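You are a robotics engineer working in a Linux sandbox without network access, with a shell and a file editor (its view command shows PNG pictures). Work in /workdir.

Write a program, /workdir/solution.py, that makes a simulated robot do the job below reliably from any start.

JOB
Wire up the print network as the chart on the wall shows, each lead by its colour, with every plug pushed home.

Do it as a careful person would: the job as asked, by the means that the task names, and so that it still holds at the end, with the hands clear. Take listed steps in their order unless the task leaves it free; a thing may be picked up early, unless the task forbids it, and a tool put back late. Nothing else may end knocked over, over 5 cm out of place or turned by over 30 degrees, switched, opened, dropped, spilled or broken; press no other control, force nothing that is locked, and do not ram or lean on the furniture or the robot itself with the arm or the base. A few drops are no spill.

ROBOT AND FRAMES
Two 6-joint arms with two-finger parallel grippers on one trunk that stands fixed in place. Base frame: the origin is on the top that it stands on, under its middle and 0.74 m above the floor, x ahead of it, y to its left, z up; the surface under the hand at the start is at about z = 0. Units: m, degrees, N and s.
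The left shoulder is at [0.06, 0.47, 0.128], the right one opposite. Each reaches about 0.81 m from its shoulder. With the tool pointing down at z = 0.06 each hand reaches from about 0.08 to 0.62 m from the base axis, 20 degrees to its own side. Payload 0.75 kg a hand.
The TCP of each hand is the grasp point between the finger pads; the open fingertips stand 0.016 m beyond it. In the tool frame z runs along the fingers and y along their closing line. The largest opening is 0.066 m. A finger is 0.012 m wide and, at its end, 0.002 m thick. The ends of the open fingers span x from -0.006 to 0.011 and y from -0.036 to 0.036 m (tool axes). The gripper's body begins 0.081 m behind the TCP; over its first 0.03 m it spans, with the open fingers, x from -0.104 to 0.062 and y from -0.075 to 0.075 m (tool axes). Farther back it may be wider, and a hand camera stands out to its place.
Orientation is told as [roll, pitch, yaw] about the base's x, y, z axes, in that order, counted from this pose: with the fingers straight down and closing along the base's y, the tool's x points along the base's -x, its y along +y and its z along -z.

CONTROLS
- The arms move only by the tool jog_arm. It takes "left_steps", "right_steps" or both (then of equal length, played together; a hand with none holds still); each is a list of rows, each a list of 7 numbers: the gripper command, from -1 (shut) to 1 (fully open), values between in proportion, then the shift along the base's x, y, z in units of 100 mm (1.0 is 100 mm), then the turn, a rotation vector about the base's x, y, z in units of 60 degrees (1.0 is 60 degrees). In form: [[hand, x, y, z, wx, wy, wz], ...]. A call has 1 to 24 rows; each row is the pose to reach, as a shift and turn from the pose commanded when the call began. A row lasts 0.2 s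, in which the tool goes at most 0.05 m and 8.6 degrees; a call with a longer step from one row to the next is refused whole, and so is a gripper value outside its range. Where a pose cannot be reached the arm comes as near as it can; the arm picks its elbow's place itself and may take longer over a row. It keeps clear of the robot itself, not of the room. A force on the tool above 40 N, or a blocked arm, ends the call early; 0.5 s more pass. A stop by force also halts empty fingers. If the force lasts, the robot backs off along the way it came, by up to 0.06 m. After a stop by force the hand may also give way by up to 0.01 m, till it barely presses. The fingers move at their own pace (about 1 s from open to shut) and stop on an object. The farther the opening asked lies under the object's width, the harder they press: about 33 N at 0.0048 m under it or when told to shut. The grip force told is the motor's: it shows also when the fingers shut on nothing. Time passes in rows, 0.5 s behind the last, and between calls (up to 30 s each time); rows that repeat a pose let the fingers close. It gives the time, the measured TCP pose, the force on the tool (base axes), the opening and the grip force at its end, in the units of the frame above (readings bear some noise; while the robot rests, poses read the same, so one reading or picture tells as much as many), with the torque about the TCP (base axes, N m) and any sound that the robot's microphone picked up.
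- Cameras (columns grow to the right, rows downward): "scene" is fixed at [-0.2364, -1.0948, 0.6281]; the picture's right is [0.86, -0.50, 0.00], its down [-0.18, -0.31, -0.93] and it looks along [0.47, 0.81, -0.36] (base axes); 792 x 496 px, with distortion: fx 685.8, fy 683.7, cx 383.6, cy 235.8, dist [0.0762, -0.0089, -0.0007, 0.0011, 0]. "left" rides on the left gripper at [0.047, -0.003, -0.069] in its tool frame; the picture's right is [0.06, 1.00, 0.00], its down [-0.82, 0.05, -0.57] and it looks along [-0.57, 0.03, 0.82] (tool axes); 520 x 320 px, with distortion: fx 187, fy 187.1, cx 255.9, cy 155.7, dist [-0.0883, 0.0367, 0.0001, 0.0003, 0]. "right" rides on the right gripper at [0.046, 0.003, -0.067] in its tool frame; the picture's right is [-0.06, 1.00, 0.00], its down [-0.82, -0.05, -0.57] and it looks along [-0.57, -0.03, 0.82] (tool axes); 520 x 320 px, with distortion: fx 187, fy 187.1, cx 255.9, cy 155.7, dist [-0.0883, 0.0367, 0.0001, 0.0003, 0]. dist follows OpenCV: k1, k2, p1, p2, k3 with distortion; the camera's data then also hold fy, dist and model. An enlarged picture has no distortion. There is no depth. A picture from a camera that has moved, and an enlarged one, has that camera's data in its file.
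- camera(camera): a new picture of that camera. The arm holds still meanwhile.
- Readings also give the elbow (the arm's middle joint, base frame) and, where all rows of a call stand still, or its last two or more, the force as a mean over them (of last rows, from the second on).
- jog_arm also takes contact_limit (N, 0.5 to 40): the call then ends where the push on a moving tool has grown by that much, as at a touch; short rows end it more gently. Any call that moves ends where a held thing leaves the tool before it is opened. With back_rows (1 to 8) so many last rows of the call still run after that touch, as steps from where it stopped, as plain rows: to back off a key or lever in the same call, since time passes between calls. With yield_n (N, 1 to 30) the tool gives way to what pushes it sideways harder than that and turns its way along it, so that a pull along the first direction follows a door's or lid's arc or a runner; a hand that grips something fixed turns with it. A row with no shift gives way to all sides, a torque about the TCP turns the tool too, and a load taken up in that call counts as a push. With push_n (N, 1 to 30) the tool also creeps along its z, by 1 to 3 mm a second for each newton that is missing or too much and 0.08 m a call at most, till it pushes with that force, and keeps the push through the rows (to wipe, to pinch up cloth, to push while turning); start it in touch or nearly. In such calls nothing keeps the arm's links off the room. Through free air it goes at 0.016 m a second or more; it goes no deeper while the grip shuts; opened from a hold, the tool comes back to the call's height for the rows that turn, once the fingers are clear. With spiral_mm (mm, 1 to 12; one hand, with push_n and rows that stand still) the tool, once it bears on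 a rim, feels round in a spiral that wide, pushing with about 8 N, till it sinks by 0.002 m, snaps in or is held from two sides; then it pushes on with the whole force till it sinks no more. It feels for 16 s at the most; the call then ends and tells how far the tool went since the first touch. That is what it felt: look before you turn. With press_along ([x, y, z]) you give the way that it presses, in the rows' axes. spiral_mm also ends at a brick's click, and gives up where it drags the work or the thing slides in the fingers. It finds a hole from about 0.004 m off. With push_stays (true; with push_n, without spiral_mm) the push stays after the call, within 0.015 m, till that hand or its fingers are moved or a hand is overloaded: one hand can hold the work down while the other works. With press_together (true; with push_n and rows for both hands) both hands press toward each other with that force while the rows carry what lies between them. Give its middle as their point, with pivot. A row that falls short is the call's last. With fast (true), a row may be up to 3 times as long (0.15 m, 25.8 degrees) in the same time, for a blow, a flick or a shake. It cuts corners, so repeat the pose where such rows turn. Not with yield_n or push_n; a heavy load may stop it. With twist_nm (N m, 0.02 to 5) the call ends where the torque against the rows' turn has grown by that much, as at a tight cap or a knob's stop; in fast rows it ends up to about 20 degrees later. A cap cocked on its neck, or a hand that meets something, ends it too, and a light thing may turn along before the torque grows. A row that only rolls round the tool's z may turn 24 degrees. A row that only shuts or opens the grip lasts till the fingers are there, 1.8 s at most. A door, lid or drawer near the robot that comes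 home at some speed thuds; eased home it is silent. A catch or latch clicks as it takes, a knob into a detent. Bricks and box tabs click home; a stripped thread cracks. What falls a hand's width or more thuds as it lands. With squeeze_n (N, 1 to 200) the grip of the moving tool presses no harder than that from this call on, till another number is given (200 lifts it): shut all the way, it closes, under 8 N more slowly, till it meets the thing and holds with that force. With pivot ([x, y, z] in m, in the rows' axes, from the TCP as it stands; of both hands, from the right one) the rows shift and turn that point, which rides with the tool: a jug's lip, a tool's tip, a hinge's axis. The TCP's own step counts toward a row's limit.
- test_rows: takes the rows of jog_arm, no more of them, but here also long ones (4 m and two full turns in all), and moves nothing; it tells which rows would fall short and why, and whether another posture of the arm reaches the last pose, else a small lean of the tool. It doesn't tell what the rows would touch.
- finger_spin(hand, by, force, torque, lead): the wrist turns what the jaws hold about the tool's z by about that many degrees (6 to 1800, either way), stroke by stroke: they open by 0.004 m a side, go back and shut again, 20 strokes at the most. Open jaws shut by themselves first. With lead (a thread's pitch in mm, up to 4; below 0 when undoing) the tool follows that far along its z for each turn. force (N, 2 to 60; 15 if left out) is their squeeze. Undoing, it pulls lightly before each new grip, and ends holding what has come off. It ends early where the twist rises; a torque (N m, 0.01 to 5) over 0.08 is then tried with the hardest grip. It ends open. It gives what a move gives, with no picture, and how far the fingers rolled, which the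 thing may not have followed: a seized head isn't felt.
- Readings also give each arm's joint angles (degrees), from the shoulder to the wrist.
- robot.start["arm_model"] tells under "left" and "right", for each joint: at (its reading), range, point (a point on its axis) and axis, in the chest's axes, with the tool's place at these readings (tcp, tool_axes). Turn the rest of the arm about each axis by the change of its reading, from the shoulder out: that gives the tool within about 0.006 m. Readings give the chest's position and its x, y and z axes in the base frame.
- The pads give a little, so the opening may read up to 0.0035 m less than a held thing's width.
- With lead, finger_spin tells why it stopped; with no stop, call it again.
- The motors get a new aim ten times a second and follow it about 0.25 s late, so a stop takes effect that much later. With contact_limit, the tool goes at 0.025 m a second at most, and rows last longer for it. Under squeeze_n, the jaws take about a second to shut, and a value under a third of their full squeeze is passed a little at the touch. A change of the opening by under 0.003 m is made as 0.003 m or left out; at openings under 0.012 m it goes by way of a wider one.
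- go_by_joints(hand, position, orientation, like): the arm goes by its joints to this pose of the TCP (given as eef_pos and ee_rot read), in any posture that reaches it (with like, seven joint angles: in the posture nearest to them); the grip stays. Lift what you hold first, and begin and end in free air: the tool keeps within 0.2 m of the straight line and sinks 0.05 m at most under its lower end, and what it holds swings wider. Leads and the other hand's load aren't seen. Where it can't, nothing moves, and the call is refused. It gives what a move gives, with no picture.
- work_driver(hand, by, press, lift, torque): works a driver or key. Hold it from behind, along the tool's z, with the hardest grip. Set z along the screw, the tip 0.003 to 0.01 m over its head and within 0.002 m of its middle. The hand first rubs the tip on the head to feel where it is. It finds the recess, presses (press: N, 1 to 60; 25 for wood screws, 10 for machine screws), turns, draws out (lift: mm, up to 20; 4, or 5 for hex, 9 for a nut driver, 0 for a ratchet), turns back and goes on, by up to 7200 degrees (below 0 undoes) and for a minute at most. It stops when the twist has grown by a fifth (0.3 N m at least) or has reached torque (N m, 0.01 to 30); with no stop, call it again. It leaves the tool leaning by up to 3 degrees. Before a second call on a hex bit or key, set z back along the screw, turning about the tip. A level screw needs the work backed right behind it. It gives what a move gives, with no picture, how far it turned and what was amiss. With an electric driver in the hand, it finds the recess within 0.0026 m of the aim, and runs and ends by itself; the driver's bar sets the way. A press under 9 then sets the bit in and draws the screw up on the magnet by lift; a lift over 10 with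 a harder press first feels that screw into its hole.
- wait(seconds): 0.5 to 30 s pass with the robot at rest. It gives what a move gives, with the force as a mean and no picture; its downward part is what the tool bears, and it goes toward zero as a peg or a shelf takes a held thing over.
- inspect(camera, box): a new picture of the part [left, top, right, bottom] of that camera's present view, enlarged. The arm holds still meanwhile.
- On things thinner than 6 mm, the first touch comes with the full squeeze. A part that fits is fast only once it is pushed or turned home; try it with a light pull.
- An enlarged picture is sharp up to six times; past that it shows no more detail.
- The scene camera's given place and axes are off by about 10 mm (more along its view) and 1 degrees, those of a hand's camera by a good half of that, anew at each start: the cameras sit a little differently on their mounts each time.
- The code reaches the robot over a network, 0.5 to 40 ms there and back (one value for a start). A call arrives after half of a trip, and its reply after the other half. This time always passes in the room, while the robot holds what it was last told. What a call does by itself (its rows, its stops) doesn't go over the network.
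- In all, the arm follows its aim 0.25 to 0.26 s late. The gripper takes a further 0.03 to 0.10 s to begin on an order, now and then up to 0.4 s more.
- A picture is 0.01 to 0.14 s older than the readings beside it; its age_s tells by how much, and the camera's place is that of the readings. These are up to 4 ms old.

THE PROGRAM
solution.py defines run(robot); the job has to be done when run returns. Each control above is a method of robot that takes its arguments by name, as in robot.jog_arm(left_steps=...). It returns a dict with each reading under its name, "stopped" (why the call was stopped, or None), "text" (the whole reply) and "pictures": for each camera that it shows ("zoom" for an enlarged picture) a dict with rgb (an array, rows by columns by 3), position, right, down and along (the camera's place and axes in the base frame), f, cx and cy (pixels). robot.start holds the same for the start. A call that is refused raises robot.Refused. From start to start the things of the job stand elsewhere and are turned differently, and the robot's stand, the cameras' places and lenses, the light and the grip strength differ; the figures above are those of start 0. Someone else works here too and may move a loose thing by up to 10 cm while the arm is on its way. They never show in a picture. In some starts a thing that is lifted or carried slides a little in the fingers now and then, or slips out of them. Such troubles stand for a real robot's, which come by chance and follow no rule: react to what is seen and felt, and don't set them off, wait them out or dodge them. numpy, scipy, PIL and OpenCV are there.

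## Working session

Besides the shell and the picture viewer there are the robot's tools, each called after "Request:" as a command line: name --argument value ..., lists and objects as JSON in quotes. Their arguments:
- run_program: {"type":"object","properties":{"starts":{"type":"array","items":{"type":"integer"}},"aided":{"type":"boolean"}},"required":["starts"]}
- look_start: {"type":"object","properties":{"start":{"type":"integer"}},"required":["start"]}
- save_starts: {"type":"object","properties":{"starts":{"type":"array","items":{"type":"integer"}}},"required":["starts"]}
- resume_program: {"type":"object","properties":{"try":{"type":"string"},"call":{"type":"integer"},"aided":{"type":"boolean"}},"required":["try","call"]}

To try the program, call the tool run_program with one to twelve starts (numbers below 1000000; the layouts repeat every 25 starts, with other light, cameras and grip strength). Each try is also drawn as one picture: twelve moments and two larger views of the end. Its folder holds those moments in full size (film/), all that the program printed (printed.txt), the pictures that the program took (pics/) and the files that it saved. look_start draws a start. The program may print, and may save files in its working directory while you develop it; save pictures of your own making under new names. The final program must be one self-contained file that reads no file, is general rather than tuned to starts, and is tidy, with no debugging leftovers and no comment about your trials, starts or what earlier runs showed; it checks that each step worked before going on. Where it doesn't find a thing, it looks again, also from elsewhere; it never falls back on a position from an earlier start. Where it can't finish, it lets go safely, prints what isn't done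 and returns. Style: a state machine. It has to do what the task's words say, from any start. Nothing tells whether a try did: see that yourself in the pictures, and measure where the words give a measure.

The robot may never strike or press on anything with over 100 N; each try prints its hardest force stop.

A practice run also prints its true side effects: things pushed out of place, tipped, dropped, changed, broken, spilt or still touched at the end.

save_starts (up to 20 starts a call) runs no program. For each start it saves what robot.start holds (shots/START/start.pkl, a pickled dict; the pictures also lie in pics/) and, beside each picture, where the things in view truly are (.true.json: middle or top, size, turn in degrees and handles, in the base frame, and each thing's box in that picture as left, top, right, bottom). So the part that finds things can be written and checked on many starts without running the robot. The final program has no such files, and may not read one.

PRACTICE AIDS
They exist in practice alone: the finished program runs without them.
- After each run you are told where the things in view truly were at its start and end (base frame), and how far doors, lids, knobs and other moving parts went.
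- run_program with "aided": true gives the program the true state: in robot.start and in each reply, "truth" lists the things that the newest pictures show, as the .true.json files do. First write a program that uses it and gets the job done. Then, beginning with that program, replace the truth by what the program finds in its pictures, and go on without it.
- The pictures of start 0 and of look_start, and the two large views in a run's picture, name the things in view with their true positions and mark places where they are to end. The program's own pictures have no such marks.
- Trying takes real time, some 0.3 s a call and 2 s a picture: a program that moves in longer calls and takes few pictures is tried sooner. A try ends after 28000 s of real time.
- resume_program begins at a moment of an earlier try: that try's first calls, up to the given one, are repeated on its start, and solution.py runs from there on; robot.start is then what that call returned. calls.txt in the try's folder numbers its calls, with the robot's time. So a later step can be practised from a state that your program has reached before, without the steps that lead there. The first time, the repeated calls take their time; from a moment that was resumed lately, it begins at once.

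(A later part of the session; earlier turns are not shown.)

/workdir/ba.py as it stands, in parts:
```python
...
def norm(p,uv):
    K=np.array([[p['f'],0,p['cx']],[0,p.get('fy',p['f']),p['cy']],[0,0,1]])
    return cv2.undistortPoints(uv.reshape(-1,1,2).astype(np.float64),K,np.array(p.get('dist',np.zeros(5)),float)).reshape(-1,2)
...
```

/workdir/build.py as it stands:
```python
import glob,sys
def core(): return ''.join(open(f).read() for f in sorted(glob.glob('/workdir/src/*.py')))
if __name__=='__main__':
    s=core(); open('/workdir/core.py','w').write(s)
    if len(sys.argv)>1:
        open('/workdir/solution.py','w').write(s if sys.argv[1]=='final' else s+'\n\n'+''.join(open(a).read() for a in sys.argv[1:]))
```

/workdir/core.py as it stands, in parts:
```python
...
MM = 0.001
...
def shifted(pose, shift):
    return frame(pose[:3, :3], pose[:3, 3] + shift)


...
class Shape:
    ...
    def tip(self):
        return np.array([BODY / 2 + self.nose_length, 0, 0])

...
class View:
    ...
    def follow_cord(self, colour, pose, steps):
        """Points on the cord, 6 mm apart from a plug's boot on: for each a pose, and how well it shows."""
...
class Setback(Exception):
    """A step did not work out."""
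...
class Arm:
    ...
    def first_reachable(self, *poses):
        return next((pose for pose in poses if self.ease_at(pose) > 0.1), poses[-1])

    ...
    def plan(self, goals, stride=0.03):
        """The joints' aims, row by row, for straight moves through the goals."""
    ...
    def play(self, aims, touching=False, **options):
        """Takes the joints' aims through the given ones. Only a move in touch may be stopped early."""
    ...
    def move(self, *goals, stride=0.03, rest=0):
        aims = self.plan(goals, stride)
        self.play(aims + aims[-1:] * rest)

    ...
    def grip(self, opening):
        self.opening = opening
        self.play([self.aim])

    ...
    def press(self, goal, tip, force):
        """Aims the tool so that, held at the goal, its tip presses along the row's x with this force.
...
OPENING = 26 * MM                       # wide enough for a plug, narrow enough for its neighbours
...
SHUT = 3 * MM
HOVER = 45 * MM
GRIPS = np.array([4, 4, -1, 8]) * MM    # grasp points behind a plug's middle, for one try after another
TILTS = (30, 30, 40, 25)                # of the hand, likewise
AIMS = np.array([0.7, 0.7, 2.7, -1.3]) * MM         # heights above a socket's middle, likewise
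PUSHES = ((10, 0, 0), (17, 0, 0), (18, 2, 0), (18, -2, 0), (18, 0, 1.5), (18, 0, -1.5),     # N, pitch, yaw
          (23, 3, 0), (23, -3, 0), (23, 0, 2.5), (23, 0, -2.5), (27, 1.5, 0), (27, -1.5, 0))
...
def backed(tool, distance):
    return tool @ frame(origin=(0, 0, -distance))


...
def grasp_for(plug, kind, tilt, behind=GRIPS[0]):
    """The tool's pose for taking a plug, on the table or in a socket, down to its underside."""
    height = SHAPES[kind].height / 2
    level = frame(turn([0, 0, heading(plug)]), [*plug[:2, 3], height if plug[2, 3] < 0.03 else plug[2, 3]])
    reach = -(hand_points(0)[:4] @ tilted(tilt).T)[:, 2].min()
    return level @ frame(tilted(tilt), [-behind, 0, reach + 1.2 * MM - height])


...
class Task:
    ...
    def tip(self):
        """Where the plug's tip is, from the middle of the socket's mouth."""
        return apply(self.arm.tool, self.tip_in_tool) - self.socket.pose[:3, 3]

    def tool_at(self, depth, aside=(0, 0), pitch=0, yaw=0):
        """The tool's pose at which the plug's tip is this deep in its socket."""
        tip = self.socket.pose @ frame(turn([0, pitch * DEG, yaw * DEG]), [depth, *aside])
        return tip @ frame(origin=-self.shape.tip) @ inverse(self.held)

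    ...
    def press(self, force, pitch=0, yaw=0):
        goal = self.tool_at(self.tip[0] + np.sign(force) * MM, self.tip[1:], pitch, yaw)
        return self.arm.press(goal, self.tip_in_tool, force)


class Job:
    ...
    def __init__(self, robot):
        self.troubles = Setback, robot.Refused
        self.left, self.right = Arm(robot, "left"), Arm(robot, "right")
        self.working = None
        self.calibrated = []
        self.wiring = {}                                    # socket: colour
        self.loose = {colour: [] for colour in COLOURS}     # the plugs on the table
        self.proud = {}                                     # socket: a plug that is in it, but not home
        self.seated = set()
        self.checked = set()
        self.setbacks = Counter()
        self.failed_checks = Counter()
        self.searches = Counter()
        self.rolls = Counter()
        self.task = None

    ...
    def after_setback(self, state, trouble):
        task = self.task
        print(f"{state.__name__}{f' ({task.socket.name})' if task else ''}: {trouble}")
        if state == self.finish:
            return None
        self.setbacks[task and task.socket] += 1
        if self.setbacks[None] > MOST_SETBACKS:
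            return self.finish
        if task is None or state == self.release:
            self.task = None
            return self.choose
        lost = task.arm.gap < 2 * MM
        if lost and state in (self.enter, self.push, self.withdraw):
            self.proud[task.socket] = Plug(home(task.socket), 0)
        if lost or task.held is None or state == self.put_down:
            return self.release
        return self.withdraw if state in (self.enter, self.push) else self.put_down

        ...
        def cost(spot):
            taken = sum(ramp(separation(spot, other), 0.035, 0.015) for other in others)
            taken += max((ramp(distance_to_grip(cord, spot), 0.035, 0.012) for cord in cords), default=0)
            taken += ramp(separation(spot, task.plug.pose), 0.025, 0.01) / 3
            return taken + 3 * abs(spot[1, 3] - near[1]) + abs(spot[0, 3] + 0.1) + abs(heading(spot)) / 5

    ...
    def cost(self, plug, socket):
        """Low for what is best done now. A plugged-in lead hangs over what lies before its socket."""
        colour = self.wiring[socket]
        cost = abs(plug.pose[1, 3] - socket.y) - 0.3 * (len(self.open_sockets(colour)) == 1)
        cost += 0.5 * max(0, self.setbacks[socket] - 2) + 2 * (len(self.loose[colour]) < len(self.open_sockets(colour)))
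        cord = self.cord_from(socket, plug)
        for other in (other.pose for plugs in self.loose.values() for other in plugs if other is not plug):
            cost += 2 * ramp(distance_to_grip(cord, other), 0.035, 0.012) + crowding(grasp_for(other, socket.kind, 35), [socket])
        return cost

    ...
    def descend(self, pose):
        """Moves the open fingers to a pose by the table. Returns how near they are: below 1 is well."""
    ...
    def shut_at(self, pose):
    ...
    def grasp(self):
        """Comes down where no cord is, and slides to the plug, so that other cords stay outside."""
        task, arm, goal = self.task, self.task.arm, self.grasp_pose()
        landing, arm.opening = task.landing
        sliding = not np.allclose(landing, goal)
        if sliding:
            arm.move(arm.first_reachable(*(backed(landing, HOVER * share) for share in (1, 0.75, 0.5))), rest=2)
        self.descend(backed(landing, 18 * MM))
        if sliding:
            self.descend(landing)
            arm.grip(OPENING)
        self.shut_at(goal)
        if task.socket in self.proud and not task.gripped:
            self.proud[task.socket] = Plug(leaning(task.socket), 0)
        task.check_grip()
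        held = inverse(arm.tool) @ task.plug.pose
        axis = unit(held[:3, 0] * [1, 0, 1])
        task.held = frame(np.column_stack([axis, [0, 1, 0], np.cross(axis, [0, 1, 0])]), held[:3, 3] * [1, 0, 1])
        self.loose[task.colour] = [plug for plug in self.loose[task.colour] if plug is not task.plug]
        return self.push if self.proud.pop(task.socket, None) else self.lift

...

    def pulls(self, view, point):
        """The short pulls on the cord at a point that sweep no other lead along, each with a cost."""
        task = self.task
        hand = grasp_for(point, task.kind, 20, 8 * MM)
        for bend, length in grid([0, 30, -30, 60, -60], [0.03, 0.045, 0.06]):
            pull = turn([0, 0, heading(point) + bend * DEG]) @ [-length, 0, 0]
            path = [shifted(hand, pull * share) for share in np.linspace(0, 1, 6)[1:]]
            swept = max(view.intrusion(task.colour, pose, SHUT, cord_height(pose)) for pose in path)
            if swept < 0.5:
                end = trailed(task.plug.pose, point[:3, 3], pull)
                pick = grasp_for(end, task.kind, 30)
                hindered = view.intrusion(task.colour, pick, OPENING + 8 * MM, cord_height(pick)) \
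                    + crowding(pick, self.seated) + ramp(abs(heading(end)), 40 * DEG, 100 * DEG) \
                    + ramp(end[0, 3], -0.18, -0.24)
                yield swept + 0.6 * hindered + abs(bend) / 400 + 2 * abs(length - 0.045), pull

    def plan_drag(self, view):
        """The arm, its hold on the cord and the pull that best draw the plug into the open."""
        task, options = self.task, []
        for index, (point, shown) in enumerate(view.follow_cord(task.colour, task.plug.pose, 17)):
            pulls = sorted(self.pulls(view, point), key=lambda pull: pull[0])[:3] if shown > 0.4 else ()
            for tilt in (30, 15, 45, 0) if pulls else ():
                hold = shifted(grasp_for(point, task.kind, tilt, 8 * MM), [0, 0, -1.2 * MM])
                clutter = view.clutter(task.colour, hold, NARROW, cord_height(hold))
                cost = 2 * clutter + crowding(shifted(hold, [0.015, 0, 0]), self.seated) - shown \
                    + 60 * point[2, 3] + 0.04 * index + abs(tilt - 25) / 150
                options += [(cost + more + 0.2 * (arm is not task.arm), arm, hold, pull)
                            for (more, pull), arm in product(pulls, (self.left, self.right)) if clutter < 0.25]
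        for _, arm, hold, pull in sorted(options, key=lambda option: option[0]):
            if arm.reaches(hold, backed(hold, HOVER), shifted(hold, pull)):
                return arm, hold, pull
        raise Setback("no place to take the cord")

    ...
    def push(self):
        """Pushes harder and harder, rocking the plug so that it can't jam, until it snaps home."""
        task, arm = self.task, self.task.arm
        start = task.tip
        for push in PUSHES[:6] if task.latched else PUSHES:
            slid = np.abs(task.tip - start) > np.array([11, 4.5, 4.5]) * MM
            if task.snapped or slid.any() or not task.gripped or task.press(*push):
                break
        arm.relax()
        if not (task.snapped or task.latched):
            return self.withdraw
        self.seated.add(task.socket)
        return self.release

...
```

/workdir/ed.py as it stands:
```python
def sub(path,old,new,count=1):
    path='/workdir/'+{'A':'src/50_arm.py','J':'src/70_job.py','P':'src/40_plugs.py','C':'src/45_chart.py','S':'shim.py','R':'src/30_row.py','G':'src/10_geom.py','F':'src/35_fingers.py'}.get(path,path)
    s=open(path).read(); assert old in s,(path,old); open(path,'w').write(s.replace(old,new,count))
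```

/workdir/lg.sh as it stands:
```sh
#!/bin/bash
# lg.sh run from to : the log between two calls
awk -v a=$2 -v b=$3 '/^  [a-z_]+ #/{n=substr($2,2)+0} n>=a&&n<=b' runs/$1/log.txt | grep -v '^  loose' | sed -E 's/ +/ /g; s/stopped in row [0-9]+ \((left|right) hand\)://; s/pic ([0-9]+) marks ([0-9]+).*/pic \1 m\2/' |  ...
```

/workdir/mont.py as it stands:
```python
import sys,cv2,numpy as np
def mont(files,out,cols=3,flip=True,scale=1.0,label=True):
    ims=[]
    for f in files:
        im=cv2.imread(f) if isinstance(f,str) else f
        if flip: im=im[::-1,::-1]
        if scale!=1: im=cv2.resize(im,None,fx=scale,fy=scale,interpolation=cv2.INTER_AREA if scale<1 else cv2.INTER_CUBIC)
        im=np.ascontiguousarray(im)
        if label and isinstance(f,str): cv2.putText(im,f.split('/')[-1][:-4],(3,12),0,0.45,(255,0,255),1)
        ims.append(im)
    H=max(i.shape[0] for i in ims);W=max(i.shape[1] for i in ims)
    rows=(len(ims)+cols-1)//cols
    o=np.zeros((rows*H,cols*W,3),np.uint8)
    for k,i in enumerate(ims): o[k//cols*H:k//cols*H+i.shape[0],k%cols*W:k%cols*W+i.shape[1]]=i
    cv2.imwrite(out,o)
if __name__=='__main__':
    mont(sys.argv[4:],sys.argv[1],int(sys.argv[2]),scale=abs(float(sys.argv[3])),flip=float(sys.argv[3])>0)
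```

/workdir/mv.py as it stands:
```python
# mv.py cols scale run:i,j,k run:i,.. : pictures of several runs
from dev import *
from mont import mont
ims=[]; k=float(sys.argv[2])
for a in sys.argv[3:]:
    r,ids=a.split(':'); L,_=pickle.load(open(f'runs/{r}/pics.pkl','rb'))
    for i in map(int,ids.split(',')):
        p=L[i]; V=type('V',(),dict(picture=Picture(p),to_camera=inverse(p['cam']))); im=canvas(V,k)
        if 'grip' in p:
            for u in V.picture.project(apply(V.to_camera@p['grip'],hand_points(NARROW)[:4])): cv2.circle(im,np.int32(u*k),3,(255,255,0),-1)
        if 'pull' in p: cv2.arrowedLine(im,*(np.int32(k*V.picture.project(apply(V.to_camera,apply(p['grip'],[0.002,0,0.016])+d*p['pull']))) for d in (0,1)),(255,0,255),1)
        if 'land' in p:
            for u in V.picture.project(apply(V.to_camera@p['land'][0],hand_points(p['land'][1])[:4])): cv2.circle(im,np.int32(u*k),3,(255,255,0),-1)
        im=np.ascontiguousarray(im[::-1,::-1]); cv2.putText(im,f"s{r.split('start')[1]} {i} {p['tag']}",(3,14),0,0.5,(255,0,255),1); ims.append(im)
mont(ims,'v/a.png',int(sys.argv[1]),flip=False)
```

View /workdir/v/a.png

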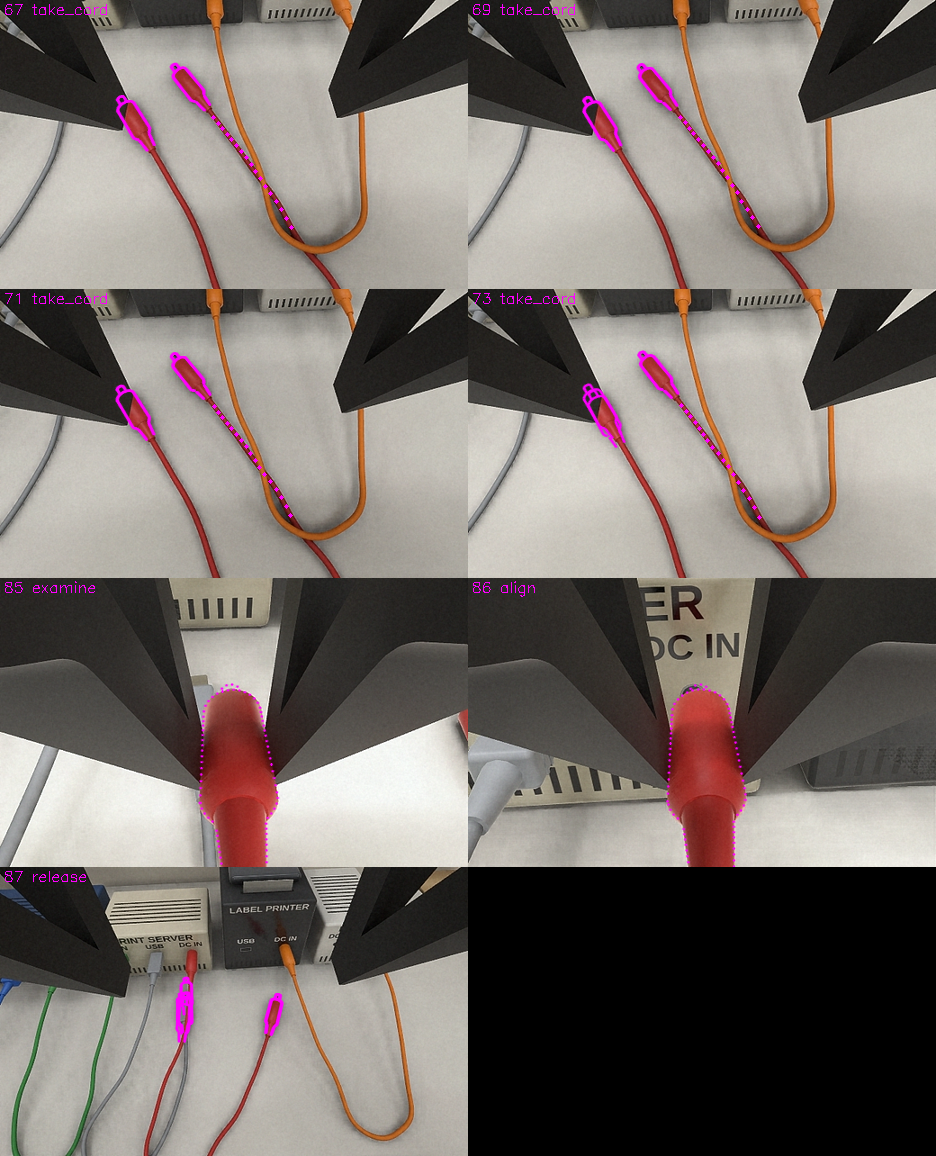

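```bash
cd /workdir && ./lg.sh 051_start30 345 412 150 | grep -v "^ pic\|^ cord\|choose"; echo; ./lg.sh 051_start41 348 372 150| grep -v "^ pic\|^ cord\|choose" | head -24; echo;  ./lg.sh 051_start29 348 362 150| grep -v "^ pic\|^ cord\|choose"; cat mv.py | head -3
```

```text
== red PRINT SERVER DC IN right 25 [-129.5 -285.8 7.2 0.1 -0.2 49.9] 0.99
 approach #345 t=534.7 
 grasp #350 t=539.9 RUNUP 24/26/0.00
 #351 err [-25.9 -30.6 42.7] F [ 6.6 4.7 -1.6] gap 25.7 
 #352 err [-20.9 -24.7 17.5] F [ 1.4 -0.1 3. ] gap 25.7 
 #353 err [-16.5 -20. -1.6] F [-6.4 -4.5 2.5] gap 25.7 
 #354 err [-16.3 -19.9 -1.6] F [-5.5 -4.4 1.2] gap 25.7 
 #355 tool [-135.8 -293.2 17.6] F [ 2.4 3.1 -0.6] gap 25.7  the force on the tool passed its limit at 40 N (the readings are from after the stop); 
 !! SETBACK grasp PRINT SERVER DC IN Setback  the force on the tool passed its limit at 40 N (the readings are from after the stop); the commanded pos
 release #355 t=545.4 
== red PRINT SERVER DC IN right 25 [-120.7 -273. 7.1 0. 0.2 52.2] 0.83
 approach #359 t=550.8 
 grasp #362 t=555.3 RUNUP 24/26/0.00
 #363 err [-25.9 -33.4 41.4] F [ 5.4 4.7 -2.1] gap 25.7 
 #364 err [-20.6 -25.5 16. ] F [-3.9 -2.8 2.1] gap 25.7 
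 #365 err [-16.1 -19.5 0.5] F [-4.1 -4. 1.4] gap 25.7 
 #366 err [-15.8 -19.4 0.6] F [-4.9 -3.3 2.5] gap 25.7 
 #367 tool [-128.8 -283.3 17.1] F [1.7 0.7 4.4] gap 25.7  the force on the tool passed its limit at 40 N (the readings are from after the stop); 
 !! SETBACK grasp PRINT SERVER DC IN Setback  the force on the tool passed its limit at 40 N (the readings are from after the stop); the commanded pos
 release #367 t=561.1 
== red PRINT SERVER DC IN right 50 [-120.8 -273.1 7.1 0.1 0.4 52.2] 0.83
 approach #371 t=566.6 
 grasp #374 t=571.5 RUNUP 24/26/0.06
 #375 err [-36. -44.6 26.8] F [ 7. 3.9 -4.8] gap 25.7 
 #376 err [-24. -30.2 12.6] F [-5.5 -3.1 3.7] gap 25.7 
 #377 err [-15. -19.3 -0.4] F [-4.6 -3.1 4. ] gap 25.7 
 #378 err [-15.2 -18.7 -0.4] F [-3.9 -3.4 3.6] gap 25.7 
 #379 err [-0.1 1.5 -0.2] F [-5.8 -2.7 1.6] gap 25.7 
 #380 err [ 0.1 2.4 -0.4] F [-3.2 -1. 3.9] gap 12.9 
 lift #380 t=578.4 
 examine #382 t=580.7 
 held [ -2.7 0.3 -10.2 0. 0.5 -0.5] 0.77 was 0.84 [ -2.9 -10.7 0.4] gap 12.9 33.0
 !! SETBACK examine PRINT SERVER DC IN Setback the plug has slid too far in the fingers -> put_down
 put_down #386 t=594.7 
 spot [ -90. -220.9 0. ]
 release #388 t=598.4 
== red PRINT SERVER DC IN right 25 [ -89.6 -226.7 6.9 -0. 1.7 -17.5] 0.88
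 approach #392 t=603.9 
 grasp #395 t=607.4 RUNUP 38/15/0.00
 #396 err [-55. -22.3 42. ] F [ 6.2 6.3 -1.8] gap 14.8 
 #397 err [-47.1 -14.5 16.6] F [-0.2 -0.6 3.2] gap 14.8 
 #398 err [-42. -9. -2.] F [-4.4 -3.5 2.1] gap 14.8 
 #399 err [-41.8 -7.1 -1.4] F [-3.3 -2.8 1.9] gap 25.7 
 #400 err [-0.3 -1.6 0.4] F [-4.9 -7.3 1. ] gap 25.7 
 #401 err [-1. -0.8 0.1] F [-3.8 -5.7 1.5] gap 12.1 
 lift #401 t=619.8 
 examine #403 t=621.9 
 held [18.5 -1.1 -6.7 0.3 29.7 0.6] 0.42 was 0.14 [ 8.6 -11.2 9. ] gap 12.1 32.9
 !! SETBACK examine PRINT SERVER DC IN Setback the plug has slid too far in the fingers -> put_down
 put_down #405 t=623.6 
 spot [-120. -249. -20.]
 release #407 t=628.4 
== red PRINT SERVER DC IN right 30 INDIRECT-CORD [-118.7 -245.4 7.1 -0. -0.5 -21.6] 0.88
 take_cord #411 t=633.9 
 descended [ 0.5 0.9 -0.1] gap 2.3

== blue GATEWAY LAN 1 left 25 [-87. 113.6 7.3 0. 0.2 -31.2] 0.89
 approach #348 t=549.0 
 grasp #352 t=556.6 RUNUP 41/15/0.02
 #353 err [-51.4 31.2 40.8] F [ 5. -6.2 -1.7] gap 14.8 
 #354 err [-39.5 27.4 18.2] F [ 0. -1.3 3.3] gap 14.8 
 #355 err [-35.4 24.7 -1.4] F [-3.3 4.3 3.1] gap 14.8 
 #356 err [-34.7 24.1 -1.2] F [-0.5 1.9 -1.9] gap 25.8 
 #357 tool [-122.7 137.1 17.8] F [ 1.7 -2.4 0.7] gap 25.8  the force on the tool passed its limit at 40 N (the readings are from after the stop); 
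 !! SETBACK grasp GATEWAY LAN 1 Setback  the force on the tool passed its limit at 40 N (the readings are from after the stop); the commanded pose is 
 release #357 t=563.3 
== blue GATEWAY LAN 1 left 25 [-86.4 114.2 7.1 -0.2 -0. -32. ] 0.99
 approach #361 t=568.2 
 grasp #364 t=572.0 RUNUP 41/15/0.00
 #365 err [-51.1 30.2 41. ] F [ 4.9 -5.4 -2.3] gap 14.8 
 #366 err [-44.6 25. 14.8] F [-3.9 3.8 2. ] gap 14.8 
 #367 err [-35.7 21.7 0.2] F [-4.5 4.4 2.3] gap 14.8 
 #368 err [-34. 21.8 0.9] F [ 1.7 -1.9 0.7] gap 25.8 
 #369 err [ 0.5 -1.6 0.2] F [-5.9 5.1 2.7] gap 25.8 
 #370 err [ 1.1 -2.1 0.2] F [-4.9 4.9 1.9] gap 13.9 
 lift #370 t=580.1 
 examine #372 t=582.3 
 held [ 3.9 0.1 -12.3 0.1 0.5 0.7] 0.93 was 0.95 [ 2. -10.5 -0.1] gap 13.8 33.0

== blue GATEWAY LAN 1 left 25 [-153.3 106.1 7.3 -1.6 0.8 -62.2] 0.86
 approach #348 t=547.6 
 grasp #351 t=552.8 RUNUP 47/15/0.00
 #352 err [-29.8 58.7 41.7] F [ 4.8 -6. -2. ] gap 14.8 
 #353 err [-26. 47.7 17. ] F [-3.3 4.7 1.8] gap 14.8 
 #354 err [-21.1 42.2 -0.8] F [-2.7 4. 2.8] gap 14.8 
 #355 err [-20.9 41.4 -0.6] F [-3.1 3.7 2.3] gap 25.7 
 #356 err [-0.9 2.3 -2. ] F [-5.1 6.5 2.8] gap 25.7 
 #357 err [ 1.1 -0.3 0.2] F [-5.3 5. 1.6] gap 25.7 
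 #358 err [ 0.6 -0.4 0.3] F [-4.8 5.3 2.1] gap 5.9 
 !! SETBACK grasp GATEWAY LAN 1 Setback the fingers don't hold the plug -> release
 release #358 t=561.5 
== yellow GATEWAY WAN left 30 [-29.3 24.3 7.1 0.1 -1. -7.7] 0.96
 approach #362 t=567.8 
# mv.py cols scale run:i,j,k run:i,.. : pictures of several runs
from dev import *
from mont import mont
```

```bash
cd /workdir && ./lg.sh 051_start39 135 155 130 | grep -v "^ pic\|^ cord\|choose"| head -26; ./lg.sh 051_start45 168 189 130| grep -v "^ pic\|^ cord\|choose"; python3 sm.py 051 v | grep -E "red|orange" | sed -E 's/ \(.*\) [01]\.[0-9]+//; s/RU[^ ]+ //' | awk '{print}' | grep "PRINT SERVER" | cut -c1-150
```

```text
 lift #137 t=215.2 
 examine #139 t=217.6 
 held [ 3. -0.1 -11.3 -0. 0.6 0. ] 0.85 was 0.85 [ 4.3 -11.5 -0.1] gap 12.7 33.1
 align #141 t=219.4 
 #142 tip [-39.2 1.9 17.4 -0.2 0.1 0.5] F [1.1 1.3 4.1] gap 12.7 
 #143 tip [-15.9 -1.2 4.5 -0.1 0.2 0.1] F [-5.3 -6.1 -0.5] gap 12.7 
 held [ 3. -0.1 -11.2 -0.1 0.8 -0.1] 0.83 was 0.87 [ 3. -11.3 0.6] gap 12.7 33.3
 #145 tip [-9.9 -1.7 2.9 0.1 0.2 -0.1] F [-5. -6.3 0.2] gap 12.7 
 #146 tip [-4.6 0.3 3.5 -0.3 -0.2 0.2] F [-5.9 -6.1 -0.7] gap 12.7 
 #147 tip [-2. -0.9 3.2 0.2 0. -0.4] F [-3. -2.4 2.5] gap 12.7 
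 #148 tip [-1.5 -1.2 2.8 -0.1 0. -0. ] F [-3.5 -1.1 1.7] gap 12.7 
 #149 tip [-4. 2.1 0.6 -0.1 0.1 0.2] F [-3.3 -2.9 2.5] gap 12.9 
 #150 tip [-1.9 -1.2 -0.3 -0.2 0.3 -0.3] F [-12.2 -0.7 3.3] gap 12.9 
 #151 tip [-2.2 -0.1 0.4 -0.7 0.1 -0.3] F [-5.5 -4.5 0.1] gap 12.7 
 #152 tip [-2. -0.6 0.4 -0.8 0.1 -0.3] F [-4.6 -2.7 -2.4] gap 12.7 
 enter #152 t=229.1 
 #153 tip [ 3.2 0.5 -1.8 -0.8 1.2 -0.9] F [1.9 0.6 0.1] gap 12.9 the right went: [0.0035, 0.0007, -0.0018]  it sank and bears agai
 push #153 t=239.7 
 #154 tip [ 3.7 0.1 -1.7 -0. 0.1 -0.4] F [-13.6 -0.2 8.3] gap 12.9 
 #155 tip [ 3.9 -0.3 -1.8 -0.2 0.1 -0.3] F [-21.9 0.7 5.3] gap 12.9 
 #156 tip [ 4.3 -0.6 -2.8 -0.3 1.7 0.8] F [-22.2 -3. -2.9] gap 12.7 
 #157 tip [ 5. -0.7 -2.4 0.4 -1.8 -0.5] F [-22.5 0. 7.1] gap 12.9 
 #158 tip [ 5.3 -0.7 -3. -0.4 -0.4 1.5] F [-21.6 -1.3 2.3] gap 12.9 
 #159 tip [ 5.3 -0.9 -3.2 -0.7 -0.3 0.5] F [-23. -5.6 -2.3] gap 12.9 
 #160 tip [ 5.6 -1.1 -3.6 -0.5 2.6 0.9] F [-28.7 -5.5 -1.1] gap 12.9 
 #161 tip [11.5 -1. -0.8 0.5 -3. -0. ] F [-20.5 4.3 1.5] gap 12.9 
 enter #172 t=270.8 
 #173 tip [ 3.7 0.4 -2.3 0.6 3.2 0.9] F [ 0.5 -1.7 -1. ] gap 13.0 the right went: [0.006, -0.0006, -0.0015]  it sank and bears aga
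 push #173 t=284.1 
 #174 tip [ 3.9 0.1 -1.9 0.1 0.3 -0.3] F [-13.5 -0.3 5.6] gap 13.0 
 #175 tip [ 4. 0. -1.9 0.1 0.2 -0.3] F [-20.1 -0.1 2.1] gap 13.0 
 #176 tip [ 4.1 0.1 -2.1 -0.5 1.5 1. ] F [-22.1 -6.3 -4.9] gap 13.0 
 #177 tip [ 4.4 0.1 -2.2 -0.2 -1.8 -0.4] F [-23.8 1.1 6.4] gap 13.0 
 #178 tip [ 4.7 0.5 -3.1 -0.6 -0.6 1.4] F [-21.1 -3.7 2. ] gap 13.0 
 #179 tip [ 4.8 -0.2 -3. -0.6 -0.2 -0.2] F [-22.9 -8. -2. ] gap 13.0 
 #180 tip [ 4.7 -0.1 -3.3 -0.8 2.4 0.8] F [-25.7 -7.4 -2.8] gap 13.0 
 #181 tip [ 6.3 -0.1 -3.9 -0.3 -2.9 -0.4] F [-22.8 1.6 4. ] gap 13.0 
 #182 tip [ 6.6 0.5 -4.9 -0.5 -0.9 2.4] F [-22.6 -0.3 1.7] gap 13.0 
 #183 tip [ 6.6 -0.4 -5.1 -1. -0.1 -1.2] F [-27.7 -9.8 -2. ] gap 13.0 
 #184 tip [ 7.1 0.1 -6. -0.9 1. 0.3] F [-22. -0.8 2.9] gap 13.0 
 #185 tip [ 8.8 -0.1 -6.8 -0.3 -1.4 -0.3] F [-20.6 1.4 2.3] gap 13.0 
 #186 tip [ 8.5 -0. -6.9 -0.3 -1.5 -0.2] F [-1.4 -1.5 0. ] gap 13.0 
 withdraw #186 t=298.7 
 #187 tip [-11.4 13.4 -11.1 -0.2 0.8 1.7] F [2.7 2.5 0.3] gap 13.0 
 #188 tip [-38.4 0.3 9.1 -0.4 0.1 0.1] F [ 4.6 7.6 -2.5] gap 13.0 
 examine #188 t=301.1 
 held [ -2. 0.1 -10.9 0.1 -17.9 -0.6] 0.85 was 0.55 [ 3.3 -11.4 0.1] gap 13.0 33.4
 !! SETBACK examine PRINT SERVER DC IN Setback the plug has slid too far in the fingers -> put_down
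#36 red PRINT SERVER DC IN right 30 h(2.3,-11.8,0.4|0.90) at(-1.7,-0.8,1.7) E:sank(4.9,-0.3,-0.2) push3->(10.6,-0.1,0.9)
#345 red PRINT SERVER DC IN right 25 << stopped in row 3 (right hand): the force on the tool passed its limit at 40 N (the readin>> !!grasp: stopped i
#359 red PRINT SERVER DC IN right 25 << stopped in row 3 (right hand): the force on the tool passed its limit at 40 N (the readin>> !!grasp: stopped i
#371 red PRINT SERVER DC IN right 50 h(-2.7,-10.2,0.5|0.77) !!examine: the plug has slid too far in the fingers PUT_DOWN#386
#392 red PRINT SERVER DC IN right 25 h(18.5,-6.7,29.7|0.42) !!examine: the plug has slid too far in the fingers PUT_DOWN#405
#411 red PRINT SERVER DC IN right 30 INDIRECT-CORD
#422 red PRINT SERVER DC IN right 30 h(2.2,-10.5,2.9|0.90) at(-1.8,-0.1,1.3) E:snap(8.,-0.2,0.8) push0->(8.,-0.3,0.9)
#349 red PRINT SERVER DC IN right 30 h(2.8,-11.7,1.1|0.93) at(-2.1,-0.9,1.5) E:snap(8.,0.9,1.8) push0->(8.,0.9,1.9)
#127 red PRINT SERVER DC IN right 35 h(3.,-11.3,0.6|0.85) at(-2.,-0.6,0.4) E:sank(3.2,0.5,-1.8) push9->(13.5,0.7,-1.3)
#366 red PRINT SERVER DC IN right 25 h(4.1,-11.4,-0.1|0.81) at(-2.2,-0.7,1.8) E:snap(8.2,0.8,-0.2) push0->(8.2,0.8,-0.2)
#207 red PRINT SERVER DC IN right 20 h(2.3,-12.6,0.8|0.95) at(-1.,-0.2,3.1) E:snap(7.6,0.4,0.2) push0->(7.6,0.4,0.3)
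#251 red PRINT SERVER DC IN right 25 h(3.2,-11.3,0.3|0.88) at(-2.5,-0.5,1.3) E:snap(7.5,0.5,-0.3) push0->(7.5,0.5,-0.3)
#202 red PRINT SERVER DC IN right 35 h(2.4,-12.9,0.2|1.00) at(-1.8,-0.7,1.1) E:sank(4.1,0.3,-1.8) push8->(15.,0.1,0.5)
#267 red PRINT SERVER DC IN right 30 !!approach: the plug is not where it was
#274 red PRINT SERVER DC IN right 30 h(-0.6,-12.2,-0.2|0.97) at(-1.5,-0.3,3.3) E:snap(8.,0.5,-0.3) push0->(8.,0.5,-0.3)
#156 red PRINT SERVER DC IN right 30 h(3.3,-11.4,0.1|0.92) at(-2.4,-1.1,1.5) E:sank(3.7,0.4,-2.3) push12->(8.5,-0.,-6.9) WITHDRAW#186 h(-2.,-10.9,-17.
#196 red PRINT SERVER DC IN right 30 h(2.6,-10.2,0.4|0.91) at(-2.8,-0.4,1.5) E:none(3.1,0.1,0.6) WITHDRAW#214 h(2.5,-10.1,-1.5|0.89) at(-2.4,-0.4,1.7)
#187 red PRINT SERVER DC IN right 35 h(4.2,-10.8,0.2|0.75) at(-1.2,0.3,2.2) E:none(3.8,-0.3,0.9) push1->(7.2,0.,0.9)
#103 red PRINT SERVER DC IN right 30 h(2.5,-10.8,0.9|0.95) at(-2.,-1.5,1.7) E:snap(8.,0.2,0.3) push0->(7.9,0.1,0.3)
```

```bash
cd /workdir && (for r in 034 037 040 041 051; do python3 sm.py $r v; done) > all.txt; python3 - <<'E'
import re,numpy as np,collections
K=dict(red='dc',orange='dc',yellow='lan',green='lan',blue='lan',black='usb',grey='usb')
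R=[]
for l in open('/workdir/all.txt'):
    if not l.startswith('#') or l.startswith('###'): continue
    c=l.split()[1]
    for m in re.finditer(r'at\(([^)]*)\) E:(\w+)\(([^)]*)\)(?: push(\d+)->\(([^)]*)\))?( WITHDRAW)?',l):
        R.append((K[c],m[2],np.array(eval(m[1])),np.array(eval(m[3])),int(m[4]) if m[4] else -1,np.array(eval(m[5])) if m[5] else None,bool(m[6]),' '.join(l.split()[2:6])))
for k in ('dc','lan','usb'):
    X=[r for r in R if r[0]==k]; print(k,len(X),collections.Counter(r[1] for r in X),'withdraws',sum(r[6] for r in X))
    ok=np.array([r[5] for r in X if r[4]>=0 and not r[6] and r[4]<3]); print('  final',ok.mean(0).round(1),ok.std(0).round(1))
    for lo,hi in ((-9,-1.5),(-1.5,-.8),(-.8,0),(0,1),(1,1.8),(1.8,9)):
        Y=[r for r in X if r[1]!='snap' and r[4]>=0 and lo<=r[3][2]<hi]; print('   z',lo,hi,[str(r[4])+'W'*r[6] for r in Y])
    for lo,hi in ((-9,-1.5),(-1.5,-.8),(.8,1.5),(1.5,9)):
        Y=[r for r in X if r[1]!='snap' and r[4]>=0 and lo<=r[3][1]<hi]; print('   y',lo,hi,[str(r[4])+'W'*r[6] for r in Y])
    print('   not entered',[(tuple(r[3].tolist()),r[7][:16]) for r in X if r[4]<0])
E
```

```text
dc 182 Counter({'snap': 154, 'sank': 21, 'none': 7}) withdraws 3
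  final [7.7 0.2 0.4] [0.7 0.3 0.7]
   z -9 -1.5 ['12W', '9', '8', '12W']
   z -1.5 -0.8 ['8', '1']
   z -0.8 0 ['1', '2', '2', '2', '1', '3', '3', '4']
   z 0 1 ['2', '2', '1', '1', '1', '4']
   z 1 1.8 ['1', '2', '1', '1', '2']
   z 1.8 9 ['1']
   y -9 -1.5 []
   y -1.5 -0.8 []
   y 0.8 1.5 ['3']
   y 1.5 9 []
   not entered [((5.5, -0.1, -1.6), 'POWER DC B right'), ((3.1, 0.1, 0.6), 'PRINT SERVER DC ')]
lan 292 Counter({'sank': 168, 'snap': 81, 'none': 43}) withdraws 25
  final [11.8 -0.1  0.7] [0.7 0.5 0.5]
   z -9 -1.5 ['2W']
   z -1.5 -0.8 ['4']
   z -0.8 0 ['7', '7', '4', '4', '1', '3', '2', '2', '4', '3', '4', '1', '7', '3', '4', '3']
   z 0 1 ['2', '2', '3', '2', '4', '4', '2', '1', '1', '3', '4', '1', '4', '2', '4', '8', '4', '4', '4', '3', '4', '4', '4', '2', '4', '4', '2', '3', '1', '4', '4', '2', '1', '4', '3', '4', '2', '4', '4', '2', '2', '4', '2', '3', '5', '3', '4', '1', '2', '4', '3', '2', '4', '4', '2', '2', '1', '4', '2', '1', '2', '3', '4', '3', '2', '2', '4', '3', '3', '4', '2', '3', '2', '4', '3', '2', '2', '2', '4', '2', '2', '1', '3', '1', '2', '4', '1', '3', '4', '2', '4', '2', '1', '1', '4', '2', '1', '2', '4', '2', '2', '3', '2', '2', '2', '2', '4', '2', '3', '2', '3', '4', '6', '3', '2', '3', '2', '3', '3', '3', '2', '4', '1', '4', '3', '2', '3', '4', '2', '4', '1', '2', '4', '2', '4']
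   z 1 1.8 ['1', '2', '3', '4', '1', '2', '4', '4', '4', '1', '1', '3', '2', '2', '4', '3']
   z 1.8 9 ['4', '4', '4', '4', '3', '8', '2', '5', '8W', '8W', '1W', '2', '1', '4', '4', '4', '2']
   y -9 -1.5 ['8', '2W', '1W']
   y -1.5 -0.8 ['4', '4', '4', '4', '3', '3', '8', '3', '4', '8W', '2', '4', '4']
   y 0.8 1.5 ['4', '1', '4', '4', '4', '4', '4', '3', '5', '4', '4', '2', '1', '3', '4', '2', '4', '1', '4', '4', '4', '6', '4', '4', '4']
   y 1.5 9 ['7']
   not entered [((0.4, 17.9, -6.9), 'GATEWAY LAN 2 ri'), ((8.4, 0.5, 0.2), 'GATEWAY LAN 2 ri'), ((-0.4, -2.7, -0.3), 'GATEWAY LAN 1 le'), ((-0.4, 5.5, -1.2), 'GATEWAY LAN 2 ri'), ((0.7, -8.7, -5.1), 'GATEWAY LAN 1 le'), ((-0.7, -13.3, -11.4), 'GATEWAY LAN 1 le'), ((1.5, -1.7, -0.7), 'COMPUTER LAN lef'), ((2.0, -3.8, 1.0), 'COMPUTER LAN lef'), ((1.1, -0.3, -1.6), 'COMPUTER LAN lef'), ((1.9, -3.6, 0.1), 'COMPUTER LAN lef'), ((2.8, -0.9, 2.9), 'COMPUTER LAN lef'), ((2.1, -4.0, -0.2), 'COMPUTER LAN lef'), ((2.0, -3.4, -2.6), 'COMPUTER LAN lef'), ((2.5, -3.8, 1.1), 'COMPUTER LAN lef'), ((2.1, 3.0, -3.4), 'GATEWAY LAN 2 ri'), ((1.6, -1.2, -10.0), 'GATEWAY LAN 2 ri'), ((2.5, 4.4, 0.7), 'GATEWAY LAN 2 ri'), ((1.6, 3.7, -5.1), 'GATEWAY LAN 2 ri'), ((-0.5, -3.8, 1.9), 'GATEWAY LAN 1 le'), ((4.5, 2.2, -8.4), 'GATEWAY LAN 1 le'), ((-0.6, -6.1, 1.4), 'GATEWAY LAN 1 le'), ((0.8, -3.2, -10.5), 'GATEWAY LAN 1 le'), ((4.5, -0.3, 7.1), 'GATEWAY LAN 1 le'), ((3.3, -7.3, -1.1), 'GATEWAY LAN 1 le'), ((7.4, -0.4, 0.2), 'GATEWAY LAN 1 le')]
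usb 189 Counter({'snap': 127, 'sank': 34, 'none': 28}) withdraws 10
  final [7.7 0.  0.1] [0.7 0.3 0.4]
   z -9 -1.5 []
   z -1.5 -0.8 ['3', '1', '1', '1', '3', '2']
   z -0.8 0 ['1', '1', '1', '1', '1', '1', '2', '1', '2', '1', '1', '1', '2', '2']
   z 0 1 ['1', '4', '2', '1', '2', '1', '1', '1', '1', '2', '2', '2', '1', '1', '2', '2', '1', '2', '1', '1', '1', '1', '1', '4', '1', '1', '2', '2']
   z 1 1.8 ['2', '4', '2']
   z 1.8 9 ['2']
   y -9 -1.5 []
   y -1.5 -0.8 []
   y 0.8 1.5 ['2', '1', '2', '1', '2']
   y 1.5 9 []
   not entered [((-1.5, 1.0, -0.5), 'COMPUTER USB lef'), ((2.2, 0.7, 0.3), 'PRINT SERVER USB'), ((2.9, 0.9, 2.4), 'PRINT SERVER USB'), ((-3.3, 14.8, -2.0), 'COMPUTER USB lef'), ((4.4, 12.6, 7.6), 'LABEL PRINTER US'), ((1.8, -0.5, -0.2), 'PRINT SERVER USB'), ((-1.5, 5.7, -0.6), 'PRINT SERVER USB'), ((3.1, -0.5, 0.2), 'PRINT SERVER USB'), ((1.9, 0.7, 1.8), 'PRINT SERVER USB'), ((2.1, 0.1, 2.0), 'PRINT SERVER USB')]
```

```bash
cd /workdir && python3 - <<'E'
from ed import sub
sub('J','''        for push in PUSHES[:6] if task.latched else PUSHES:
            slid = np.abs(task.tip - start) > np.array([11, 4.5, 4.5]) * MM
            if task.snapped or slid.any() or not task.gripped or task.press(*push):
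                break
''','''        for count, push in enumerate(PUSHES[:6] if task.latched else PUSHES):
            slid = np.abs(task.tip - start) > np.array([11, 4.5, 4.5]) * MM
            if task.snapped or slid.any() or not task.gripped:
                break
            if count in (4, 8) and np.linalg.norm(task.tip[1:] - AXIS) > 1.2 * MM:      # the hand cocks the plug
                arm.play(arm.plan([task.tool_at(task.tip[0], AXIS)]) * 2, touching=True)
            if task.press(*push):
                break
''')
sub('J','''PUSHES = (''','''AXIS = np.array([0, 0.6]) * MM          # where the tip is reckoned to be when it slides in freely
PUSHES = (''')
sub('J','''        task = self.task
        return grasp_for(task.plug.pose, task.kind, task.tilt, GRIPS[self.setbacks[task.socket] % len(GRIPS)])''',
'''        task = self.task
        least = (task.tilt - 33) * MM / 4       # keeps leaning fingers short of the plug's nose
        behind = max(least, GRIPS[self.setbacks[task.socket] % len(GRIPS)])
        return grasp_for(task.plug.pose, task.kind, task.tilt, behind)''')
sub('J','GRIPS = np.array([4, 4, -1, 8])','GRIPS = np.array([4, 4, 0, 7])')
sub('J','''        sliding = not np.allclose(landing, goal)
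        if sliding:
            arm.move(arm.first_reachable(*(backed(landing, HOVER * share) for share in (1, 0.75, 0.5))), rest=2)
        self.descend(backed(landing, 18 * MM))
        if sliding:
            self.descend(landing)
            arm.grip(OPENING)
        self.shut_at(goal)
''','''        if np.allclose(landing, goal):
            self.descend(backed(goal, 18 * MM))
        else:
            arm.move(arm.first_reachable(*(backed(landing, HOVER * share) for share in (1, 0.75, 0.5))), rest=2)
            self.descend(backed(landing, 18 * MM))
            self.descend(shifted(landing, [0, 0, GLIDE]))
            arm.grip(OPENING)
            self.descend(shifted(goal, [0, 0, GLIDE]))
        self.shut_at(goal)
''')
sub('J','''HOVER = 45 * MM
''','''HOVER = 45 * MM
GLIDE = 1.5 * MM                        # fingertips that slide forward any lower dig into the table
''')
sub('J','''    def pulls(self, view, point):
        """The short pulls on the cord at a point that sweep no other lead along, each with a cost."""''','''    def pulls(self, view, point, bearable):
        """The short pulls on the cord at a point that hardly touch other leads, each with a cost."""''')
sub('J','if swept < 0.5:','if swept < bearable:')
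sub('J','''        task, options = self.task, []
        for index, (point, shown) in enumerate(view.follow_cord(task.colour, task.plug.pose, 17)):
            pulls = sorted(self.pulls(view, point), key=lambda pull: pull[0])[:3] if shown > 0.4 else ()''','''        task, options = self.task, []
        bearable = 0.25 + 0.1 * self.refusals[task.socket]
        for index, (point, shown) in enumerate(view.follow_cord(task.colour, task.plug.pose, 23)):
            pulls = sorted(self.pulls(view, point, bearable + 0.25), key=lambda pull: pull[0])[:3] if shown > 0.4 else ()''')
sub('J','if clutter < 0.25]','if clutter < bearable]')
sub('J','''        raise Setback("no place to take the cord")''','''        self.refusals[task.socket] += 1
        raise Setback("no place to take the cord")''')
sub('J','''        self.rolls = Counter()''','''        self.refusals = Counter()                           # times that no hold on a cord was found
        self.rolls = Counter()''')
sub('J','''        cost += 0.5 * max(0, self.setbacks[socket] - 2) + ''','''        cost += 0.5 * max(0, self.setbacks[socket] - 2) + self.refusals[socket] + ''')
E
grep -n " push #" runs/051_start4[35]/log.txt | head -20; echo '{"resume":["051_start45",173],"calls":190}' > cfg.json; python3 build.py shim.py
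```

```text
runs/051_start43/log.txt:55:  push #55 t=94.0 
runs/051_start43/log.txt:88:  push #81 t=133.6 
runs/051_start43/log.txt:119:  push #104 t=169.8 
runs/051_start43/log.txt:148:  push #126 t=200.4 
runs/051_start43/log.txt:177:  push #148 t=233.9 
runs/051_start43/log.txt:208:  push #173 t=277.9 
runs/051_start43/log.txt:238:  push #196 t=307.2 
runs/051_start43/log.txt:271:  push #222 t=344.3 
runs/051_start43/log.txt:309:  push #253 t=388.4 
runs/051_start43/log.txt:348:  push #284 t=437.8 
runs/051_start43/log.txt:379:  push #307 t=478.9 
runs/051_start43/log.txt:409:  push #330 t=514.1 
runs/051_start43/log.txt:439:  push #352 t=553.0 
runs/051_start43/log.txt:470:  push #376 t=585.6 
runs/051_start45/log.txt:54:  push #54 t=95.8 
runs/051_start45/log.txt:84:  push #77 t=130.5 
runs/051_start45/log.txt:113:  push #98 t=163.9 
runs/051_start45/log.txt:143:  push #121 t=199.6 
runs/051_start45/log.txt:180:  push #151 t=247.3 
runs/051_start45/log.txt:209:  push #173 t=284.1 
```

Request:
resume_program --try "051_start45" --call 173

```text
start 45: the program ran to its end; ended at 305 s after 19 calls; force stops 0; side effects: net red lead a is still touched; picture: runs/052_start45/film.png
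truly, at the start (base frame, m): black usb lead middle [0.237, 0.346, 0.003]; black usb plug middle [0.334, 0.413, 0.006], turned -69.0 degrees; black usb plug middle [0.354, 0.363, 0.006], turned -69.0 degrees; blue network lead middle [0.168, 0.222, 0.003]; blue network plug middle [0.266, 0.291, 0.007], turned -68.0 degrees; blue network plug middle [0.287, 0.241, 0.007], turned -68.0 degrees; yellow network lead middle [0.273, 0.212, 0.005]; yellow network plug middle [0.397, 0.207, 0.007], turned -126.0 degrees; yellow network plug middle [0.365, 0.164, 0.007], turned -126.0 degrees; green network lead middle [0.205, 0.055, 0.003]; green network plug middle [0.323, 0.077, 0.007], turned -92.0 degrees; green network plug middle [0.32, 0.023, 0.007], turned -92.0 degrees; grey usb lead middle [0.205, -0.027, 0.003]; grey usb plug middle [0.323, -0.031, 0.006], turned -105.0 degrees; grey usb plug middle [0.309, -0.083, 0.006], turned -105.0 degrees; red power lead middle [0.222, -0.229, 0.004]
truly, at the end (base frame, m): black usb lead middle [0.287, 0.396, 0.026]; black usb plug middle [0.399, 0.434, 0.047], turned -90.0 degrees; black usb plug middle [0.399, 0.361, 0.047], turned -90.0 degrees; blue network lead middle [0.26, 0.316, 0.016]; blue network plug middle [0.401, 0.301, 0.046], turned -90.0 degrees; blue network plug middle [0.319, 0.248, 0.007], turned -99.0 degrees; yellow network lead middle [0.291, 0.126, 0.014]; yellow network plug middle [0.355, 0.214, 0.007], turned -85.0 degrees; yellow network plug middle [0.401, 0.151, 0.046], turned -90.0 degrees; green network lead middle [0.205, 0.055, 0.003]; green network plug middle [0.323, 0.077, 0.007], turned -92.0 degrees; green network plug middle [0.32, 0.023, 0.007], turned -92.0 degrees;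 grey usb lead middle [0.205, -0.027, 0.003]; grey usb plug middle [0.323, -0.031, 0.006], turned -105.0 degrees; grey usb plug middle [0.309, -0.083, 0.006], turned -105.0 degrees; red power lead middle [0.248, -0.209, 0.022]
```

```bash
cd /workdir && ./lg.sh 052_start45 170 195 130| grep -v "^ pic\|^ cord\|choose"
```

```text
 push #173 t=None 
 #174 tip [ 3.9 0.2 -1.8 0.1 0.6 -0.4] F [-12.1 -1. -0.3] gap 13.0 
 #175 tip [ 4. 0.3 -1.7 0. 0.3 -0.4] F [-22.9 -3.9 2.5] gap 13.0 
 #176 tip [ 4. 0.3 -1.9 -0.5 1.4 0.7] F [-23.7 -5.5 -0.4] gap 13.0 
 #177 tip [ 4.3 0.2 -1.8 -0.1 -1.7 -0.4] F [-22.2 1. 5.8] gap 13.0 
 #178 tip [ 3.3 0.1 -2.2 -0.4 0.3 0.2] F [ 0.8 1.2 -7.7] gap 13.0 
 #179 tip [ 3.6 0.3 -2.5 -0.1 0.1 1.1] F [-16.9 5.1 3.4] gap 13.0 
 #180 tip [ 3.8 -0.2 -2.4 -0.3 -0.1 -0.5] F [-23. -6.7 -2.6] gap 13.0 
 #181 tip [ 4.2 0.3 -2.2 -0.7 2.3 0.9] F [-25.3 -6. -0.5] gap 13.0 
 #182 tip [ 6.2 -0. -2.9 0.1 -2.8 -0.3] F [-22.3 3.1 6.1] gap 13.0 
 #183 tip [ 5. -0. -2.7 -0.3 0.4 0.6] F [ 1.1 2.3 -8.9] gap 13.0 
 #184 tip [ 5.3 0.4 -2.9 -0.1 -0. 1.6] F [-19.6 4.6 4. ] gap 13.0 
 #185 tip [ 5.5 -0.4 -2.7 -0.3 -0.1 -1.5] F [-25.5 -7.4 -2.9] gap 13.0 
 #186 tip [ 6. 0.3 -3.6 -0.7 0.9 0.2] F [-22.4 0.4 2.2] gap 13.0 
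 #187 tip [ 6.7 0.1 -4. -0.3 -1.1 -0.3] F [-24.2 0.4 5.8] gap 13.0 
 #188 tip [ 6.3 0.1 -4.1 -0.3 -1.3 -0.3] F [-3.8 -4.2 -1. ] gap 13.0 
 withdraw #188 t=301.1 
 #189 tip [-1.6 3.5 -6.2 -0.2 0.6 -0. ] F [ 4.3 1.9 -0.1] gap 13.0 
 #190 tip [-39.2 0.4 8.8 -0.3 0.2 0.4] F [ 4.7 7. -4.3] gap 13.0 
 examine #190 t=303.7 
 held [ 0.1 0. -11.1 0.1 -11.9 -1. ] 0.98 was 0.82 [ 3.3 -11.4 0.1] gap 13.0 33.2
END 305.4 192 seated 5 checked 0
```

```bash
cd /workdir && python3 - <<'E'
from ed import sub
sub('J','''            if count in (4, 8) and np.linalg.norm(task.tip[1:] - AXIS) > 1.2 * MM:      # the hand cocks the plug
                arm.play(arm.plan([task.tool_at(task.tip[0], AXIS)]) * 2, touching=True)
''','''            if count in (4, 8):
                task.straighten()
''')
sub('J','''    def press(self, force, pitch=0, yaw=0):''','''    def straighten(self):
        """Brings the hand back on to the socket's axis, since a plug that is cocked jams."""
        for gain in (2, 3.5, 5):
            error = AXIS - self.tip[1:]
            if np.linalg.norm(error) > 1.2 * MM:
                goal = self.tool_at(self.tip[0], self.tip[1:] + gain * error)
                self.arm.play(self.arm.plan([goal]) * 2, touching=True)

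    def press(self, force, pitch=0, yaw=0):''')
E
python3 build.py shim.py
```

```text
(no output)
```

Request:
resume_program --try "051_start45" --call 173

```text
start 45: the program ran to its end; ended at 306 s after 22 calls; force stops 0; side effects: net red lead a is still touched; picture: runs/053_start45/film.png
truly, at the start (base frame, m): black usb lead middle [0.237, 0.346, 0.003]; black usb plug middle [0.334, 0.413, 0.006], turned -69.0 degrees; black usb plug middle [0.354, 0.363, 0.006], turned -69.0 degrees; blue network lead middle [0.168, 0.222, 0.003]; blue network plug middle [0.266, 0.291, 0.007], turned -68.0 degrees; blue network plug middle [0.287, 0.241, 0.007], turned -68.0 degrees; yellow network lead middle [0.273, 0.212, 0.005]; yellow network plug middle [0.397, 0.207, 0.007], turned -126.0 degrees; yellow network plug middle [0.365, 0.164, 0.007], turned -126.0 degrees; green network lead middle [0.205, 0.055, 0.003]; green network plug middle [0.323, 0.077, 0.007], turned -92.0 degrees; green network plug middle [0.32, 0.023, 0.007], turned -92.0 degrees; grey usb lead middle [0.205, -0.027, 0.003]; grey usb plug middle [0.323, -0.031, 0.006], turned -105.0 degrees; grey usb plug middle [0.309, -0.083, 0.006], turned -105.0 degrees; red power lead middle [0.222, -0.229, 0.004]
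truly, at the end (base frame, m): black usb lead middle [0.287, 0.396, 0.026]; black usb plug middle [0.399, 0.434, 0.047], turned -90.0 degrees; black usb plug middle [0.399, 0.361, 0.047], turned -90.0 degrees; blue network lead middle [0.26, 0.316, 0.016]; blue network plug middle [0.401, 0.301, 0.046], turned -90.0 degrees; blue network plug middle [0.319, 0.248, 0.007], turned -99.0 degrees; yellow network lead middle [0.291, 0.126, 0.014]; yellow network plug middle [0.355, 0.214, 0.007], turned -85.0 degrees; yellow network plug middle [0.401, 0.151, 0.046], turned -90.0 degrees; green network lead middle [0.205, 0.055, 0.003]; green network plug middle [0.323, 0.077, 0.007], turned -92.0 degrees; green network plug middle [0.32, 0.023, 0.007], turned -92.0 degrees; grey usb lead middle [0.205, -0.027, 0.003]; grey usb plug middle [0.323, -0.031, 0.006], turned -105.0 degrees; grey usb plug middle [0.309, -0.083, 0.006], turned -105.0 degrees; red power lead middle [0.283, -0.198, 0.015]
```

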